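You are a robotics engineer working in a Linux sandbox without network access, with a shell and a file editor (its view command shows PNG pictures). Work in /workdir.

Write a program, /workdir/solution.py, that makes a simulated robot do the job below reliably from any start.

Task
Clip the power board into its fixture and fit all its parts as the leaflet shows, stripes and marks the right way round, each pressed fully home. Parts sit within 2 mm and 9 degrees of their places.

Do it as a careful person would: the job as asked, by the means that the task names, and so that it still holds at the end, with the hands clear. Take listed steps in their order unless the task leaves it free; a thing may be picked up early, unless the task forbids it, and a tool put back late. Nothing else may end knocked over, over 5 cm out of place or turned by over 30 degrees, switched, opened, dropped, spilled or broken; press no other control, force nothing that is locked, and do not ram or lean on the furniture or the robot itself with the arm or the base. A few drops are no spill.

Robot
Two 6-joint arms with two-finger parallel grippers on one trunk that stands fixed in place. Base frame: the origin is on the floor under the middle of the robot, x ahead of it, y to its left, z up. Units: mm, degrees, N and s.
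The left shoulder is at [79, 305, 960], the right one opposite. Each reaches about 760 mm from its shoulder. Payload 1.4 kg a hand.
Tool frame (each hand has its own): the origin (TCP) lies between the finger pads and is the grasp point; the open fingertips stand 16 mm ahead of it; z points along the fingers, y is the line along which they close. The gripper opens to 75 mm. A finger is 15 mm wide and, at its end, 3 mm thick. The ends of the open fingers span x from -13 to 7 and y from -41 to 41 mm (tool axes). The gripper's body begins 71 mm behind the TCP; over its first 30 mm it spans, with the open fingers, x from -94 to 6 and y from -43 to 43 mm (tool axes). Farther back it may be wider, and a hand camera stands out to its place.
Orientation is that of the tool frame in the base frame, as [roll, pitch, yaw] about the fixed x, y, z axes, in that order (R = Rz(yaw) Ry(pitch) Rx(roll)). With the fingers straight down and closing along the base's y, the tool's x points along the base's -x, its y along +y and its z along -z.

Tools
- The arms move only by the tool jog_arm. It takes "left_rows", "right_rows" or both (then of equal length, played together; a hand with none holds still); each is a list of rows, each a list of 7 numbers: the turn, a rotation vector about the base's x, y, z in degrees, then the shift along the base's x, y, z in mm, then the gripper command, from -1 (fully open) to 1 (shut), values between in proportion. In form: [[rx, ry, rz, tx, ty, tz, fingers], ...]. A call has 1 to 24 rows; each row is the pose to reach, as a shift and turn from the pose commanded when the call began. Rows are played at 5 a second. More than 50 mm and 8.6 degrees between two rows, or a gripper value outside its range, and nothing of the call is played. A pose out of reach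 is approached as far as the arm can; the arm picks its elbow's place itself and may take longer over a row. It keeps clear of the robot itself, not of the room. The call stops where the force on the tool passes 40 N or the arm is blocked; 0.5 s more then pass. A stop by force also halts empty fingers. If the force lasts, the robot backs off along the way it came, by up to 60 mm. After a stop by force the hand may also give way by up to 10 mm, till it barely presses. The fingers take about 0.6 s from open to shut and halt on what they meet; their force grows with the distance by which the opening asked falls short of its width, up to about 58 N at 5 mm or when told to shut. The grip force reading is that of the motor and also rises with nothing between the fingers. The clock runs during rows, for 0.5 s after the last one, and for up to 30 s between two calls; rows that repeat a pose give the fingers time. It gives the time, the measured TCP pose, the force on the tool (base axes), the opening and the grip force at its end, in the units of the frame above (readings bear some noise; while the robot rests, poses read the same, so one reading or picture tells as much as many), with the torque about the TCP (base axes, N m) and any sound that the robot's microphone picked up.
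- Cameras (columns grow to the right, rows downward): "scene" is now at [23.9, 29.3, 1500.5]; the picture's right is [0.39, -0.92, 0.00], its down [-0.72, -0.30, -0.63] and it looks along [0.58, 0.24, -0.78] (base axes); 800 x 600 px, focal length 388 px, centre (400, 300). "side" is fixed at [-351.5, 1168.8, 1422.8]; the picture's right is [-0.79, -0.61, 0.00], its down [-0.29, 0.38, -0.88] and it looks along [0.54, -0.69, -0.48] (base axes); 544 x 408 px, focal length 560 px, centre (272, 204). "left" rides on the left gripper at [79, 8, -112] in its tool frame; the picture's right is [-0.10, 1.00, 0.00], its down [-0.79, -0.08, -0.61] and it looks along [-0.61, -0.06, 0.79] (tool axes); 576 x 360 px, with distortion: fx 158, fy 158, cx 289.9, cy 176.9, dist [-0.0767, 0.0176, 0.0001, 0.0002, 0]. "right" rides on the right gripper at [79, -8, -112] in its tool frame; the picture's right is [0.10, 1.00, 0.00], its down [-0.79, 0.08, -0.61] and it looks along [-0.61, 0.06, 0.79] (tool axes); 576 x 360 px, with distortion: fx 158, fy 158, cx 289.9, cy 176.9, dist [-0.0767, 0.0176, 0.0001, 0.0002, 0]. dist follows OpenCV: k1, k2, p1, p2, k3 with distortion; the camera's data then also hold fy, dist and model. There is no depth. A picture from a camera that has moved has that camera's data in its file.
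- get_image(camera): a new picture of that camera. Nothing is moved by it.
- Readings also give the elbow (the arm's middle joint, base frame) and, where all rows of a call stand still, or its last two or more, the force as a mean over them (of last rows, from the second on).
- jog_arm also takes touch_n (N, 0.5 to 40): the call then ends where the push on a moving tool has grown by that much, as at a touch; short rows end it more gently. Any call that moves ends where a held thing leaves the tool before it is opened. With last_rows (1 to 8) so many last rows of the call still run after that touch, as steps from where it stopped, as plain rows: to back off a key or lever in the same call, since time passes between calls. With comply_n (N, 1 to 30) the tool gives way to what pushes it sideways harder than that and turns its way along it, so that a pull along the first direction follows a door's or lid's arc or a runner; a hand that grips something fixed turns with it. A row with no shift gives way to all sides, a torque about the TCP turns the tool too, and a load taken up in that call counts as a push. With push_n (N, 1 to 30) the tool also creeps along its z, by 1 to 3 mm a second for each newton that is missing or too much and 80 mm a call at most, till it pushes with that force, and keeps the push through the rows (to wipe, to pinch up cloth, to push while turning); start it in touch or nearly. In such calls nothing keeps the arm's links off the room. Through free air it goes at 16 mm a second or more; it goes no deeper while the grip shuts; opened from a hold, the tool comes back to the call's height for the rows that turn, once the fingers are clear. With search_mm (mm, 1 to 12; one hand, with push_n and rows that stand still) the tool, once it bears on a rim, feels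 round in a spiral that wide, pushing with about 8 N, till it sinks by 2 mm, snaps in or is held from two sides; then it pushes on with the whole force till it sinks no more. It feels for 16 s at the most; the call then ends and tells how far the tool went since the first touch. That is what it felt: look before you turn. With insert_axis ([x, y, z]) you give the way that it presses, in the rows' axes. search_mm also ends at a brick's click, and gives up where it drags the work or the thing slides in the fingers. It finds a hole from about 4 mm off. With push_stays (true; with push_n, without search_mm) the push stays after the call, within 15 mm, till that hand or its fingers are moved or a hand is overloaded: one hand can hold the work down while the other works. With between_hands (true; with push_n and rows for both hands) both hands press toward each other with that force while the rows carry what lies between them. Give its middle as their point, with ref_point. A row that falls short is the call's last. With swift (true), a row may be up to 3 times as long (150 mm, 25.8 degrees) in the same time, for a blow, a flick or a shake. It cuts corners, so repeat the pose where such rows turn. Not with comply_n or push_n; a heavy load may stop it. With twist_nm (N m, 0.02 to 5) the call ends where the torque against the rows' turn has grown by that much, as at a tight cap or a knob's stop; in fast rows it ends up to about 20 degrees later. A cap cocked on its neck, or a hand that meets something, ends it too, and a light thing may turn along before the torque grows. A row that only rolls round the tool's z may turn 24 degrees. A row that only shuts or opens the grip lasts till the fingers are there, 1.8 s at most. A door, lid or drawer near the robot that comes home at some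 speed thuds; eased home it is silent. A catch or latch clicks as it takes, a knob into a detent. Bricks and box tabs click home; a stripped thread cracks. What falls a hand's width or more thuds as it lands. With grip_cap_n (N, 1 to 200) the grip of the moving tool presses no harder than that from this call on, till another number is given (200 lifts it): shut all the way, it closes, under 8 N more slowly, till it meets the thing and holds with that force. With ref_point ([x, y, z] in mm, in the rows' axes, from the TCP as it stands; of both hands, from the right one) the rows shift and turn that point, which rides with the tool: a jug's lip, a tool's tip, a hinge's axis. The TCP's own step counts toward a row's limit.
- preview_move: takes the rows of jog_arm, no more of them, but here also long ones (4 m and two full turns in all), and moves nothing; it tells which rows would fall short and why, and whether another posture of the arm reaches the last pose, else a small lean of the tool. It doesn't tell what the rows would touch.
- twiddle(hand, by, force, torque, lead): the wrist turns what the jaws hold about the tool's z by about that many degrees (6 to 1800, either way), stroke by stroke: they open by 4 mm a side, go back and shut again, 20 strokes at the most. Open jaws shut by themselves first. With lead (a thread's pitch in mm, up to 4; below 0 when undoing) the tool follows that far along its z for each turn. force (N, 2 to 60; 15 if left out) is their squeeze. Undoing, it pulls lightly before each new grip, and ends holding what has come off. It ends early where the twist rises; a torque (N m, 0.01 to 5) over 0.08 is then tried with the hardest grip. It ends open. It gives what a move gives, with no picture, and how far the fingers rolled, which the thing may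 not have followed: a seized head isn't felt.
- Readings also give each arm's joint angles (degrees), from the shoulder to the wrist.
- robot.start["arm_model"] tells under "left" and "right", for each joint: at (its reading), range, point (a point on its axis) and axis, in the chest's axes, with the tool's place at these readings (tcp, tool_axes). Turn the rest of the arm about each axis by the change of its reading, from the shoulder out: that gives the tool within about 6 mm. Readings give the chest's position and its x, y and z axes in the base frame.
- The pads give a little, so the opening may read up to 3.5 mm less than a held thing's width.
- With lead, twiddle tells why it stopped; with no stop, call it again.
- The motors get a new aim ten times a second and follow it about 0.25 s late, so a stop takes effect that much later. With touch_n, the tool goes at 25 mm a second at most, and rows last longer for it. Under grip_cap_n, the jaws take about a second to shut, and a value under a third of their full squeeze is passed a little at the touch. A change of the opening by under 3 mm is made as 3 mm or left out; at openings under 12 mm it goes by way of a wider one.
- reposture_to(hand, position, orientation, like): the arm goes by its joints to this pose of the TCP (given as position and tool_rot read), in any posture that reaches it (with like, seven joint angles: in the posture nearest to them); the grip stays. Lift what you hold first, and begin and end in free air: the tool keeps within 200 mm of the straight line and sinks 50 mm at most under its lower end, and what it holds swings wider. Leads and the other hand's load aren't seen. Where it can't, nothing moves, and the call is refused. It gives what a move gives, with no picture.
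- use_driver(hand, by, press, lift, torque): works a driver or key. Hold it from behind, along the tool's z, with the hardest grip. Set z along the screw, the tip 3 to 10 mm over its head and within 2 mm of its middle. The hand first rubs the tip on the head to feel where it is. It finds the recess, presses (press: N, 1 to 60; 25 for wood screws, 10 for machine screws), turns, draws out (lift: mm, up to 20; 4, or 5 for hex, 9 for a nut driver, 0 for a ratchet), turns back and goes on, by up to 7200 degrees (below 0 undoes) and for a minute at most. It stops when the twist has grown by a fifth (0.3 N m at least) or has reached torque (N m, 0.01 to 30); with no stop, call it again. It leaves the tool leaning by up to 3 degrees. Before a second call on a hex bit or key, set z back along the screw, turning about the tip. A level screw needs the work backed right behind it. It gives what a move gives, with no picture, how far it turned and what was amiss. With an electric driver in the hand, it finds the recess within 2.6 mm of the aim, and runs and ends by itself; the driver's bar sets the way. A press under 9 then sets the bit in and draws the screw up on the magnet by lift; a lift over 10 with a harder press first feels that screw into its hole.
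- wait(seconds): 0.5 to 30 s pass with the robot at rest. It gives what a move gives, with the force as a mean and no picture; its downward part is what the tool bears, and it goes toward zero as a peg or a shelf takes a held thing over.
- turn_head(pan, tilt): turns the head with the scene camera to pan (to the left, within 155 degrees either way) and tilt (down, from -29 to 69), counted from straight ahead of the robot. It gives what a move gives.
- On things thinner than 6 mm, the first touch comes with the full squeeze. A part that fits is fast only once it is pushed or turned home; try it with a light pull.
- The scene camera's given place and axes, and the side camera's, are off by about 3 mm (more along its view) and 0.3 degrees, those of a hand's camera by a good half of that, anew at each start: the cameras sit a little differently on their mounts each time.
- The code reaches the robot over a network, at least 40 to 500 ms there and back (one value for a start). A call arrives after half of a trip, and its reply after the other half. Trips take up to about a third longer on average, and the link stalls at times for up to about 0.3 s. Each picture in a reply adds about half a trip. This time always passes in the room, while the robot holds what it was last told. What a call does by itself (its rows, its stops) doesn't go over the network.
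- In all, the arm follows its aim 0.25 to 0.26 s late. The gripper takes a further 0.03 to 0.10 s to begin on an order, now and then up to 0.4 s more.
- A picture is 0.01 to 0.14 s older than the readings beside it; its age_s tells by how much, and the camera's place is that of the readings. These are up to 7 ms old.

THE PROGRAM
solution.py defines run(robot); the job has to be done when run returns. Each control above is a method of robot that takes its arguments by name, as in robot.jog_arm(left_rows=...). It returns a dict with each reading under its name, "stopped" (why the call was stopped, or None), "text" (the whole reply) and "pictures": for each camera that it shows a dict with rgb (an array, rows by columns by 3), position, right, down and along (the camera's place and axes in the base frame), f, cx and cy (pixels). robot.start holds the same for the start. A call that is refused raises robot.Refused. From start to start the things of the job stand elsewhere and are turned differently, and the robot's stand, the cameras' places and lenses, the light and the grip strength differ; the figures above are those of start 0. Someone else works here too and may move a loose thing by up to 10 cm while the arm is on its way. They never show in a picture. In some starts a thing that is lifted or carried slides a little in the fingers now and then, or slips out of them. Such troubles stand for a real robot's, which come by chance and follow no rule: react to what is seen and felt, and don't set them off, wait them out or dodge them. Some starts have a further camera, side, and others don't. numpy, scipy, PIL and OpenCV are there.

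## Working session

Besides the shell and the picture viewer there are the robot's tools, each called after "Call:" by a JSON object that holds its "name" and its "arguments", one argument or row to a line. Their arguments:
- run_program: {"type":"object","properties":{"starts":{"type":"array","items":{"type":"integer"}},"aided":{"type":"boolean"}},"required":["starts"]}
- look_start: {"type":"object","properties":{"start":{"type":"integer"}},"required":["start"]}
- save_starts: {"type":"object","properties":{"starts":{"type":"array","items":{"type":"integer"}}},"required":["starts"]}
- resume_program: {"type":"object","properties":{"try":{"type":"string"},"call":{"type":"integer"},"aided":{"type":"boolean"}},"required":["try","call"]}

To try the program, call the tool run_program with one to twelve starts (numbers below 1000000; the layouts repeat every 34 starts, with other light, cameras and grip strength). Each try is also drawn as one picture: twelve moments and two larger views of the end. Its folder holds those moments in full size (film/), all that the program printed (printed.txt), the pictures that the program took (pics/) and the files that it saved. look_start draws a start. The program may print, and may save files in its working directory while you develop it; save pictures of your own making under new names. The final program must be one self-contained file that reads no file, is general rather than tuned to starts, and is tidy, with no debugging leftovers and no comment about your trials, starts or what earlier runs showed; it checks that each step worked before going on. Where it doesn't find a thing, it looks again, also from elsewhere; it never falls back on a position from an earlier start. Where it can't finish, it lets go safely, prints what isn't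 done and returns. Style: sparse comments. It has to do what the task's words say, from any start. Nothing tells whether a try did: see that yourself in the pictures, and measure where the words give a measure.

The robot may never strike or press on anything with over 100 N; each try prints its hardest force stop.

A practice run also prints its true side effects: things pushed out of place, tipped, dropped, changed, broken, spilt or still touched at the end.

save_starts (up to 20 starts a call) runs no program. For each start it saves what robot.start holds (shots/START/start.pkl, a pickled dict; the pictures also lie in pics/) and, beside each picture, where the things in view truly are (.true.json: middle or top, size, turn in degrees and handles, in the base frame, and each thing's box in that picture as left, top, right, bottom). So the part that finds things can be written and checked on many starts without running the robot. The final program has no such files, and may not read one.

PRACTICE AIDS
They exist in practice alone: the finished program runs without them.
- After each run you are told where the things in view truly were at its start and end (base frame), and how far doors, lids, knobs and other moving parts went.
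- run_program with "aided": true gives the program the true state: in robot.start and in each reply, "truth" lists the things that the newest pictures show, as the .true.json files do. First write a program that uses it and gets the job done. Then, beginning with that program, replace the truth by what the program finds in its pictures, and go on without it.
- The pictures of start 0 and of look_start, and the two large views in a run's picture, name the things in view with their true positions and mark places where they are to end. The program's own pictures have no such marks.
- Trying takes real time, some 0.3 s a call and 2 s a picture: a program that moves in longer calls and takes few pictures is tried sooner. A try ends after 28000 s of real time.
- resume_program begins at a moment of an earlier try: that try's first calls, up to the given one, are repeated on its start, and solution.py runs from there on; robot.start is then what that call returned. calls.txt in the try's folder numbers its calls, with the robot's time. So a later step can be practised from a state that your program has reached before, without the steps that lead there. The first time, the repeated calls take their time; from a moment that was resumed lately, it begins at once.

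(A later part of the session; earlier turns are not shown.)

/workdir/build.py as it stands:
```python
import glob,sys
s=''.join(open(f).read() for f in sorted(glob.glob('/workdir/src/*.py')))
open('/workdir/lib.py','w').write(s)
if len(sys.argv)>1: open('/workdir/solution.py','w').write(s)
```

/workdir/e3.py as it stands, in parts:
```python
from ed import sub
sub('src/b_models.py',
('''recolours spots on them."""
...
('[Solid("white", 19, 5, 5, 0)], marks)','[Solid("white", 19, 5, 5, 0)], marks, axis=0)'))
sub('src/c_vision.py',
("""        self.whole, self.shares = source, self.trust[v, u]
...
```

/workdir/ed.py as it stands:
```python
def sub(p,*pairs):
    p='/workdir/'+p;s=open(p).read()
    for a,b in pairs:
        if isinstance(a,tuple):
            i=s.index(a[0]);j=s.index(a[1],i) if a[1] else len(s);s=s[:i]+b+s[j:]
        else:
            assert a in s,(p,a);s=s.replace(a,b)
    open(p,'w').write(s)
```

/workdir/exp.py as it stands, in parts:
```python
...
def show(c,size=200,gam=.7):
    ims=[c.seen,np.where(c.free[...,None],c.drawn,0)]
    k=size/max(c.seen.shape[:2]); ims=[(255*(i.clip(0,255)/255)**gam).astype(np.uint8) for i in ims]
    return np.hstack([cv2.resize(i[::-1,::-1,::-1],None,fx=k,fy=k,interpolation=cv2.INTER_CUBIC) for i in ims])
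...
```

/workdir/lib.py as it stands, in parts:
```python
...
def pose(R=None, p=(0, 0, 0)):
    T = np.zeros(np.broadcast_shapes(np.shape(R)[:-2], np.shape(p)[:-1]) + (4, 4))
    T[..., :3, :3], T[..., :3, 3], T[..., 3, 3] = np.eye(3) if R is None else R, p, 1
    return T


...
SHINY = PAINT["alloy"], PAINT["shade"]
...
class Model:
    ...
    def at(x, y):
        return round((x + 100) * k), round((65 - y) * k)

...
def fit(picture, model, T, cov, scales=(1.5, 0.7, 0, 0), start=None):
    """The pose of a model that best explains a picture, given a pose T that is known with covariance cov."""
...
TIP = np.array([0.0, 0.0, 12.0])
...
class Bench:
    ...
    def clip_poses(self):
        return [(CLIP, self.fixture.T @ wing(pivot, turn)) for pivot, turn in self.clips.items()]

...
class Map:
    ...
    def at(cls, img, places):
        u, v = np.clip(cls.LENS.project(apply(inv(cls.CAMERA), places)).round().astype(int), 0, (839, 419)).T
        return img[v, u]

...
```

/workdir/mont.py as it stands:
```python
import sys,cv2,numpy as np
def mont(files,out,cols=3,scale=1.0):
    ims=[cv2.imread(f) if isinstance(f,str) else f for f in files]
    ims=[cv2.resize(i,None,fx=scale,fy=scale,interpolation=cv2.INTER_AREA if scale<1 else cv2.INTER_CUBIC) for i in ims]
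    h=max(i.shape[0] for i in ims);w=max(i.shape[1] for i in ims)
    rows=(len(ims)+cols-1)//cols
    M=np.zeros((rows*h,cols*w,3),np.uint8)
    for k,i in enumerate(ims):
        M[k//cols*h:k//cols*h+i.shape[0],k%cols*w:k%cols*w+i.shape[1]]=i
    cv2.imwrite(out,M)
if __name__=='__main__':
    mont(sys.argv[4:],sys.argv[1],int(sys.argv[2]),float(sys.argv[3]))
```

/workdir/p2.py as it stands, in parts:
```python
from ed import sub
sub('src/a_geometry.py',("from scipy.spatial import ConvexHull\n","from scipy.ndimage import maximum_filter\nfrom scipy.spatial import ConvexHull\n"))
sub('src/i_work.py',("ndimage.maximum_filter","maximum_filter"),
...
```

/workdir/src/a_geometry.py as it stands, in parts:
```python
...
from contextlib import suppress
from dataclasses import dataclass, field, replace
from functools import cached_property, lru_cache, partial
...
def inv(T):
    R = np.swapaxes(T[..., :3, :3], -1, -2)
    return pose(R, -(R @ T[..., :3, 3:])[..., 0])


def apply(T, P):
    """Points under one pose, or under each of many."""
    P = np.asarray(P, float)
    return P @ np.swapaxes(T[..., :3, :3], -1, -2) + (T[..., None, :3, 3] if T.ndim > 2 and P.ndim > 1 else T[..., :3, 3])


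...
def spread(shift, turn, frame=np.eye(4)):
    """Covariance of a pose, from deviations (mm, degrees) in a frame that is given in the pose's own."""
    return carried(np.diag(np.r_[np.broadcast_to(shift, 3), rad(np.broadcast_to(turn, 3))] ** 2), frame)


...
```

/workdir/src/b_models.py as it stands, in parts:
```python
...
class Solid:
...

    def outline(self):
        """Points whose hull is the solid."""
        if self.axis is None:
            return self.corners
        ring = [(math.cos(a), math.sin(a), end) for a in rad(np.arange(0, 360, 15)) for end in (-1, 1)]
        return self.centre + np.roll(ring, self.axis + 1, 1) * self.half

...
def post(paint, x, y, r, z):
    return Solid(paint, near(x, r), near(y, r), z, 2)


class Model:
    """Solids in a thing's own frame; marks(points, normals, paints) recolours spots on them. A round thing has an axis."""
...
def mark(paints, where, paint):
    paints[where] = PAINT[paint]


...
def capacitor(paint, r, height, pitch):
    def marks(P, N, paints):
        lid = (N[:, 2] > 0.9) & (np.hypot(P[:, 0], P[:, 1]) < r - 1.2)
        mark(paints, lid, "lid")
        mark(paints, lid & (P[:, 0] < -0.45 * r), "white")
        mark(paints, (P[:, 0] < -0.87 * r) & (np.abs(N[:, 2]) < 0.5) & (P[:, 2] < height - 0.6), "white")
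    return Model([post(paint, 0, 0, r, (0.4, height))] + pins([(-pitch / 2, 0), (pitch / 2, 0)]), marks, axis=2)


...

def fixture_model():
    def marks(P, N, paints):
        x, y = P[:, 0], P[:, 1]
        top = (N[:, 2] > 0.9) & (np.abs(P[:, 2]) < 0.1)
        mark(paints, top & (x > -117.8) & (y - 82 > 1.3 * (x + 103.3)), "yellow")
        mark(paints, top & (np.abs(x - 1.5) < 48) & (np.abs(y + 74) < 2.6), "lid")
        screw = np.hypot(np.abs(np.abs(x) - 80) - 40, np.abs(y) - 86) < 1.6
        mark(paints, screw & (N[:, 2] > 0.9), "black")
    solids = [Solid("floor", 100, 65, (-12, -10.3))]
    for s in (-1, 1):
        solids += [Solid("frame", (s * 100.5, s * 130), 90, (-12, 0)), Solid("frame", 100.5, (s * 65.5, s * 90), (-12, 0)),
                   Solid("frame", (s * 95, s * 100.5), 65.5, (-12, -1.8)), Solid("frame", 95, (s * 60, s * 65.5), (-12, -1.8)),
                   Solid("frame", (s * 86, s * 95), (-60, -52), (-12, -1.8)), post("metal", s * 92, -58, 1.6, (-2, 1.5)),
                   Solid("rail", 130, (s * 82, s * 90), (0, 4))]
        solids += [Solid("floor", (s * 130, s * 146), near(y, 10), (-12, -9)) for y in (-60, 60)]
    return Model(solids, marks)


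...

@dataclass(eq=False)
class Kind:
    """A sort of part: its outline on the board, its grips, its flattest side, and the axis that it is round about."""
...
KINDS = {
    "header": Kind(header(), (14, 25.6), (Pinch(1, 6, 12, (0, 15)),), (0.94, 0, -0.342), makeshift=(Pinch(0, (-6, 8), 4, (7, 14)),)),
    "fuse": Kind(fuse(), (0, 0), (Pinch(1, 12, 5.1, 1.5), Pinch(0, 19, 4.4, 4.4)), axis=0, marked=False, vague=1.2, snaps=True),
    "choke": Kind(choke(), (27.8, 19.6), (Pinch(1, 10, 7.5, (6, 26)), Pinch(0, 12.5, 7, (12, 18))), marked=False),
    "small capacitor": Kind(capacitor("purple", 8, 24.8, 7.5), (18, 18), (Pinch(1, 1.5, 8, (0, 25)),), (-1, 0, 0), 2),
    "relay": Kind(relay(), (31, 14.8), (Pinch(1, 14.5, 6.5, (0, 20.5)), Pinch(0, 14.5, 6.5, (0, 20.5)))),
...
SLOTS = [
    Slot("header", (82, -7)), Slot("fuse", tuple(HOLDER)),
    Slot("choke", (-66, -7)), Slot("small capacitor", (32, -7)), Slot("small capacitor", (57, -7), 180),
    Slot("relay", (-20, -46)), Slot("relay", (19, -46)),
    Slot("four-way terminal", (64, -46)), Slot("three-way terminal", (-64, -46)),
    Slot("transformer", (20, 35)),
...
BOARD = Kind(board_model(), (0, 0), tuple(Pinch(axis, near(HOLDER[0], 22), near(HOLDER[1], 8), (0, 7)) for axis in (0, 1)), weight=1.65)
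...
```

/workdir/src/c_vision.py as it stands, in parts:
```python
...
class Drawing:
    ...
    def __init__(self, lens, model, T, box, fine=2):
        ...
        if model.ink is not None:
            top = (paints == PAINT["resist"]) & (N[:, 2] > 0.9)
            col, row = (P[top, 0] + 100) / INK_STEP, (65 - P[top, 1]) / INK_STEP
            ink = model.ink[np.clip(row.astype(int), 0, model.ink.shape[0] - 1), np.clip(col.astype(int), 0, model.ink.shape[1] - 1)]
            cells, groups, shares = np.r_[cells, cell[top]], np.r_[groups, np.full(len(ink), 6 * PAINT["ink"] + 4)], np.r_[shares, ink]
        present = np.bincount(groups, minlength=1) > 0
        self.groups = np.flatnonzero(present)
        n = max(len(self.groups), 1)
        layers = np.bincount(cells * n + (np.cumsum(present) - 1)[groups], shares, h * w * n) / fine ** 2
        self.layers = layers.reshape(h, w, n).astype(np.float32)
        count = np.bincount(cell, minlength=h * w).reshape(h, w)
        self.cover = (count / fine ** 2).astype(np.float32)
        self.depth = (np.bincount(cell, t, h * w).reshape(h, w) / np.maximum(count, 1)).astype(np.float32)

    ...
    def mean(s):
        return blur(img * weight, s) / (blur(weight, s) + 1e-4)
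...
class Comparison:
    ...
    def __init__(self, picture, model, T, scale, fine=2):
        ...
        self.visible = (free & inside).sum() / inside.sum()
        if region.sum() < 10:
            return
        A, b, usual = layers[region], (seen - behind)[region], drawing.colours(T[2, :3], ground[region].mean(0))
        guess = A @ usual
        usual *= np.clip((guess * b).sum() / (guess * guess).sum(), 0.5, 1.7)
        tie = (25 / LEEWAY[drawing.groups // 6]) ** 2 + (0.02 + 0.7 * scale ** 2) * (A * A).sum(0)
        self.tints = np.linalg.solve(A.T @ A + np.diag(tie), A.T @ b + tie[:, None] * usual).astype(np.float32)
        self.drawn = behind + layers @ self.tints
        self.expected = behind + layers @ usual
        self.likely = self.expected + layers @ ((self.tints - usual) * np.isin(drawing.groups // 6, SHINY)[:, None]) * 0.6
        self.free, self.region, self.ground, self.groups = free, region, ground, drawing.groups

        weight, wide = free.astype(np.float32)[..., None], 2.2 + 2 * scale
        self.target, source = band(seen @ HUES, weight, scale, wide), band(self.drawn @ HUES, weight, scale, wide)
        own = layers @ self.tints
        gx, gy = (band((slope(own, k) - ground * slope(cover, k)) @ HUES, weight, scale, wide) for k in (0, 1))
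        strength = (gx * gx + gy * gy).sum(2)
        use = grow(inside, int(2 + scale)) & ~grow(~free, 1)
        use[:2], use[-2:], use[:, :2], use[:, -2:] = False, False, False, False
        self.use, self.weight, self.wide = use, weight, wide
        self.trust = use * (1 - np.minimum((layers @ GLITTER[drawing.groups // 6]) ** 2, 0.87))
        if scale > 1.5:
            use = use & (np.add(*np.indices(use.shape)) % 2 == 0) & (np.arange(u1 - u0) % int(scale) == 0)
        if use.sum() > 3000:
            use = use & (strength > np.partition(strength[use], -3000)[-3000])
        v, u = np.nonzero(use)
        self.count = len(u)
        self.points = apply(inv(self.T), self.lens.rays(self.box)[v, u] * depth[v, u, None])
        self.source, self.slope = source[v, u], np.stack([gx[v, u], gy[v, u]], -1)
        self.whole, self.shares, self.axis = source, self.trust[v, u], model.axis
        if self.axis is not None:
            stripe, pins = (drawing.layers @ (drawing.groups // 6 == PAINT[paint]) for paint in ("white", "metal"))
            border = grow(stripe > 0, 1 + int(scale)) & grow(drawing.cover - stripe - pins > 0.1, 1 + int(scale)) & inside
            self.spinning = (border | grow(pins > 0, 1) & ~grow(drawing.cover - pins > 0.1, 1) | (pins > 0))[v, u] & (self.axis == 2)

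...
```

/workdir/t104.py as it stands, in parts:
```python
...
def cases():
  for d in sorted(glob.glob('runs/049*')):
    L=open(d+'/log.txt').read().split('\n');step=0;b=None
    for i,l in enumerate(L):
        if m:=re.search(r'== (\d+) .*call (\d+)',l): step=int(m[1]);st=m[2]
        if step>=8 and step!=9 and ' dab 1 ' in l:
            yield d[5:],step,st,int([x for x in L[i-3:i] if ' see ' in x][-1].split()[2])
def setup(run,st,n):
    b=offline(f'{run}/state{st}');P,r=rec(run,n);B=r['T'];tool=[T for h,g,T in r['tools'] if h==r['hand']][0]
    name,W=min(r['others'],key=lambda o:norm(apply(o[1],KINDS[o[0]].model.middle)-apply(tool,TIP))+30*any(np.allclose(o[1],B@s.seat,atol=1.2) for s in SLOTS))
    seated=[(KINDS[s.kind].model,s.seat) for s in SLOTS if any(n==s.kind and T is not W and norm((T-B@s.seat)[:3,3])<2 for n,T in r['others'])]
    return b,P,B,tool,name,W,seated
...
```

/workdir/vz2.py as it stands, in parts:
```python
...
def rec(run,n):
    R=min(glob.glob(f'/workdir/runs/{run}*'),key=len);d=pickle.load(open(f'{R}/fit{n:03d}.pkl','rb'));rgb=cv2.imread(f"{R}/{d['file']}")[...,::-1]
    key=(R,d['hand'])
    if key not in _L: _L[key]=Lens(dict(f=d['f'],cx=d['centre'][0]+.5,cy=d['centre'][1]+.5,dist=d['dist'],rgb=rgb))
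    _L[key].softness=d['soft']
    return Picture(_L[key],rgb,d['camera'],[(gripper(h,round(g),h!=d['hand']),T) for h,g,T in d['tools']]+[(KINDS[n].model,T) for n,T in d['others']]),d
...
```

```bash
cd /workdir && cat > p5.py <<'EOF'
from ed import sub
sub('src/b_models.py',
(("        lid = (N[:, 2] > 0.9) & (np.hypot(P[:, 0], P[:, 1]) < r - 1.2)","    return Model([post(paint, 0, 0, r"),
'''        x, y, z = P.T
        inset = (r - np.hypot(x, y)) * (N[:, 2] > 0.9)
        mark(paints, inset > 1.5, "lid")
        mark(paints, (inset > 1.1) & (x < -0.29 * r), "white")
        mark(paints, (inset > 0) & (np.abs(x + 0.63 * r) < 0.06 * r) & (np.abs(y) < 0.25 * r), "floor")
        mark(paints, (x < -0.88 * r) & (z > 3.2) & (z < height - 0.8), "white")
'''),
('''    def outline(self):
        """Points whose hull''','''    def placed(self, T):
        """A copy that is shifted, and may be turned end for end."""
        solid = copy(self)
        solid.centre, solid.corners, solid.planes = apply(T, self.centre), apply(T, self.corners), self.planes @ inv(T)
        return solid

    def outline(self):
        """Points whose hull'''),
('''def fixture_model():''','''@lru_cache(4)
def assembly(*slots):
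    """The board with the parts of some slots on it."""
    pieces = [(KINDS[slot.kind].model, slot.seat) for slot in slots]

    def marks(P, N, paints):
        above = np.flatnonzero(P[:, 2] > 0.05)
        x, y = P[above, 0], P[above, 1]
        for model, T in pieces:
            own = above[(np.abs(x - T[0, 3]) < model.box.half[0] + 1) & (np.abs(y - T[1, 3]) < model.box.half[1] + 1)]
            if model.marks:
                some = paints[own]
                model.marks(apply(inv(T), P[own]), N[own] @ T[:3, :3], some)
                paints[own] = some
    return Model(BOARD.model.solids + [s.placed(T) for model, T in pieces for s in model.solids if s.centre[2] > 0], marks, BOARD.model.ink)


def fixture_model():'''),
("@dataclass\nclass Slot:","@dataclass(frozen=True)\nclass Slot:"))
sub('src/a_geometry.py',("from dataclasses import","from copy import copy\nfrom dataclasses import"))
EOF
python p5.py; python build.py; grep -n "^COLOURS\|^PAINT\|^LEEWAY\|^GLITTER\|^SHINY" -B0 -A1 src/b_models.py | cut -c1-220; sed -n 4,16p src/b_models.py | cut -c1-200; cat > t106.py <<'EOF'
from t104 import *
import cProfile,pstats
print({n:len(k.model.solids) for n,k in KINDS.items()})
run,step,st,n=[c for c in cases() if c[0][-3:]=='148' and c[3]==688][0]
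b,P,B,tool,name,W,seated=setup(run,st,n);few=P.others[:2]+b.clip_poses()+[(KINDS[name].model,W)]
m=assembly(*SLOTS[:12])
cProfile.run('e=fit(replace(P,others=few),m,B,spread(2.5,.8),(2.5,1.5,.7,0,0))','/tmp/pr');print(e.last.groups.shape,e.last.box)
pstats.Stats('/tmp/pr').sort_stats('tottime').print_stats(10)
EOF
python t106.py | cut -c1-150 | grep -v "^$"
```

```text
6:PAINTS = {
7-    "white": ((175, 170, 165), 25), "black": ((34, 33, 35), 20), "metal": ((125, 125, 127), 70),
--
17:PAINT = {name: k for k, name in enumerate(PAINTS)}
18:COLOURS = np.array([c for c, _ in PAINTS.values()], np.float32)
19:LEEWAY = np.array([d for _, d in PAINTS.values()], np.float32)
20:GLITTER = np.array([{"copper": 0.92, "chrome": 4}.get(name, 0) for name in PAINTS], np.float32)
21:SHINY = PAINT["alloy"], PAINT["shade"]
22-CORNERS = np.array(list(itertools.product((-1, 1), repeat=3)), float)

# Typical colour of a face that looks up, and how far a face may depart from it.
PAINTS = {
    "white": ((175, 170, 165), 25), "black": ((34, 33, 35), 20), "metal": ((125, 125, 127), 70),
    "purple": ((55, 36, 102), 15), "brown": ((80, 46, 38), 15), "blue": ((40, 100, 175), 15),
    "green": ((50, 135, 68), 15), "orange": ((165, 80, 35), 15), "yellow": ((190, 165, 45), 15),
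    "copper": ((100, 66, 40), 25), "core": ((42, 98, 62), 20), "alloy": ((130, 130, 133), 40),
    "resist": ((26, 82, 45), 25), "ink": ((170, 112, 142), 25), "brass": ((110, 90, 35), 30),
    "amber": ((200, 135, 50), 20), "frame": ((52, 50, 56), 30), "floor": ((85, 86, 86), 30),
    "rail": ((135, 135, 133), 50), "pink": ((175, 115, 130), 20), "lid": ((125, 128, 135), 40),
    "finger": ((42, 41, 42), 25), "shade": ((55, 55, 56), 40), "chrome": ((85, 90, 98), 50),
    "steel": ((135, 135, 136), 20), "hollow": ((66, 64, 60), 20), "table": ((80, 108, 135), 20),
}
{'header': 4, 'fuse': 1, 'choke': 7, 'small capacitor': 3, 'relay': 4, 'four-way terminal': 9, 'three-way terminal': 7, 'transformer': 13, 'regulator'
(61,) (0, 0, 425, 213)
Mon Jan  4 16:49:09 2027    /tmp/pr
         44180 function calls (44114 primitive calls) in 0.910 seconds
   Ordered by: internal time
   List reduced from 278 to 10 due to restriction <10>
   ncalls  tottime  percall  cumtime  percall filename:lineno(function)
        5    0.197    0.039    0.387    0.077 /workdir/lib.py:782(__init__)
        5    0.186    0.037    0.832    0.166 /workdir/lib.py:858(__init__)
      129    0.132    0.001    0.132    0.001 {GaussianBlur}
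     1321    0.061    0.000    0.061    0.000 {method 'astype' of 'numpy.ndarray' objects}
     1556    0.059    0.000    0.059    0.000 {method 'reduce' of 'numpy.ufunc' objects}
       25    0.051    0.002    0.103    0.004 /workdir/lib.py:748(cast)
       38    0.025    0.001    0.081    0.002 /workdir/lib.py:843(mean)
       10    0.021    0.002    0.064    0.006 /workdir/lib.py:677(fill_in)
        5    0.014    0.003    0.023    0.005 /workdir/lib.py:461(marks)
```

```bash
cd /workdir && cat > p6.py <<'EOF'
from ed import sub
sub('src/c_vision.py',
('''        layers = np.bincount(cells * n + (np.cumsum(present) - 1)[groups], shares, h * w * n) / fine ** 2
        self.layers = layers.reshape(h, w, n).astype(np.float32)
''','''        self.layers = np.zeros((h, w, n), np.float32)
        np.add.at(self.layers.ravel(), cells * n + (np.cumsum(present) - 1)[groups], (shares / fine ** 2).astype(np.float32))
'''),
('''        self.drawn = behind + layers @ self.tints
        self.expected = behind + layers @ usual
        self.likely = self.expected + layers @ ((self.tints - usual) * np.isin(drawing.groups // 6, SHINY)[:, None]) * 0.6
''','''        sheen = 0.6 * (self.tints - usual) * np.isin(drawing.groups // 6, SHINY)[:, None]
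        own, plain, sheen = np.split(np.tensordot(layers, np.c_[self.tints, usual, sheen], 1), 3, 2)
        self.drawn, self.expected, self.likely = behind + own, behind + plain, behind + plain + sheen
'''),
("        own = layers @ self.tints\n",""),
("        self.whole, self.shares, self.axis = source, self.trust[v, u], model.axis","        self.shares, self.axis = self.trust[v, u], model.axis"))
EOF
python p6.py; python build.py; python t106.py | cut -c1-150 | grep -v "^$" | sed -n '4p;8,12p'; env | grep -i "thread\|OMP"; cat > t107.py <<'EOF'
from t104 import *
res=[]
for k,(run,step,st,n) in enumerate(cases()):
    if step<15 or k%2: continue
    b,P,B,tool,name,W,seated=setup(run,st,n)
    if name=='fuse': continue
    slots=[s for s in SLOTS if any(np.allclose(s.seat,T) for m,T in seated)];few=P.others[:2]+b.clip_poses()+[(KINDS[name].model,W)];row=[]
    for sc,skip in (((2.5,1.5,.7,0,0),()),((2.5,1.5,.7,0),()),((2.5,1.2,0),()),((2.5,1.5,1.05),()),((2.5,1.5,.7,0),('fuse','choke','regulator'))):
        t=time.process_time();e=fit(replace(P,others=few+[(KINDS[s.kind].model,B@s.seat) for s in slots if s.kind in skip]),assembly(*[s for s in slots if s.kind not in skip]),B,spread(2.5,.8,pose(None,apply(inv(B),apply(tool,TIP)))),sc)
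        row.append([*(inv(e.T)@W)[:3,3],e.match,time.process_time()-t])
    if row[0][2]>2: res.append(row)
A=np.array(res);np.set_printoptions(precision=2);print(len(A),'z',A[:,:,2].mean(0),'sd',A[:,:,2].std(0),'match',A[:,:,3].mean(0),'t',A[:,:,4].mean(0),'d',np.sqrt(((A[:,:,:3]-A[:,:1,:3])**2).sum(2).mean(0)))
EOF
time python t107.py
```

```text
         44625 function calls (44559 primitive calls) in 0.845 seconds
      129    0.175    0.001    0.175    0.001 {GaussianBlur}
        5    0.134    0.027    0.724    0.145 /workdir/lib.py:858(__init__)
        5    0.076    0.015    0.237    0.047 /workdir/lib.py:782(__init__)
     1556    0.070    0.000    0.070    0.000 {method 'reduce' of 'numpy.ufunc' objects}
44 z [4.97 4.99 4.98 5.03 4.81] sd [0.83 0.85 0.87 1.06 0.97] match [0.65 0.64 0.64 0.68 0.69] t [1.04 0.85 0.64 0.6  0.83] d [0.   0.08 0.16 0.46 0.42]
real	2m0.785s
user	3m11.627s
sys	0m1.286s
```

```bash
cd /workdir && cat > t108.py <<'EOF'
from vz2 import *
ims=[];m=KINDS['transformer'].model
for n in (407,412,415,439,443,450):
    P,r=rec('049_start142',n)
    for a in (math.pi,0):
        e=fit(P,m,r['T']@pose(rz(a)),spread(1,3,pose(None,m.middle)),(.7,0,0));print(n,round(e.match,2),int(e.gain),end=' | ');ims.append(show(e.last))
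mont(ims,'v/a.png',4,.85)
EOF
rm -f v/*; python t108.py
```

```text
407 0.76 465 | 407 0.76 554 | 412 0.75 435 | 412 0.76 489 | 415 0.74 579 | 415 0.74 644 | 439 0.82 475 | 439 0.76 458 | 443 0.9 606 | 443 0.89 487 | 450 0.42 -105 | 450 0.41 -198 | 
```

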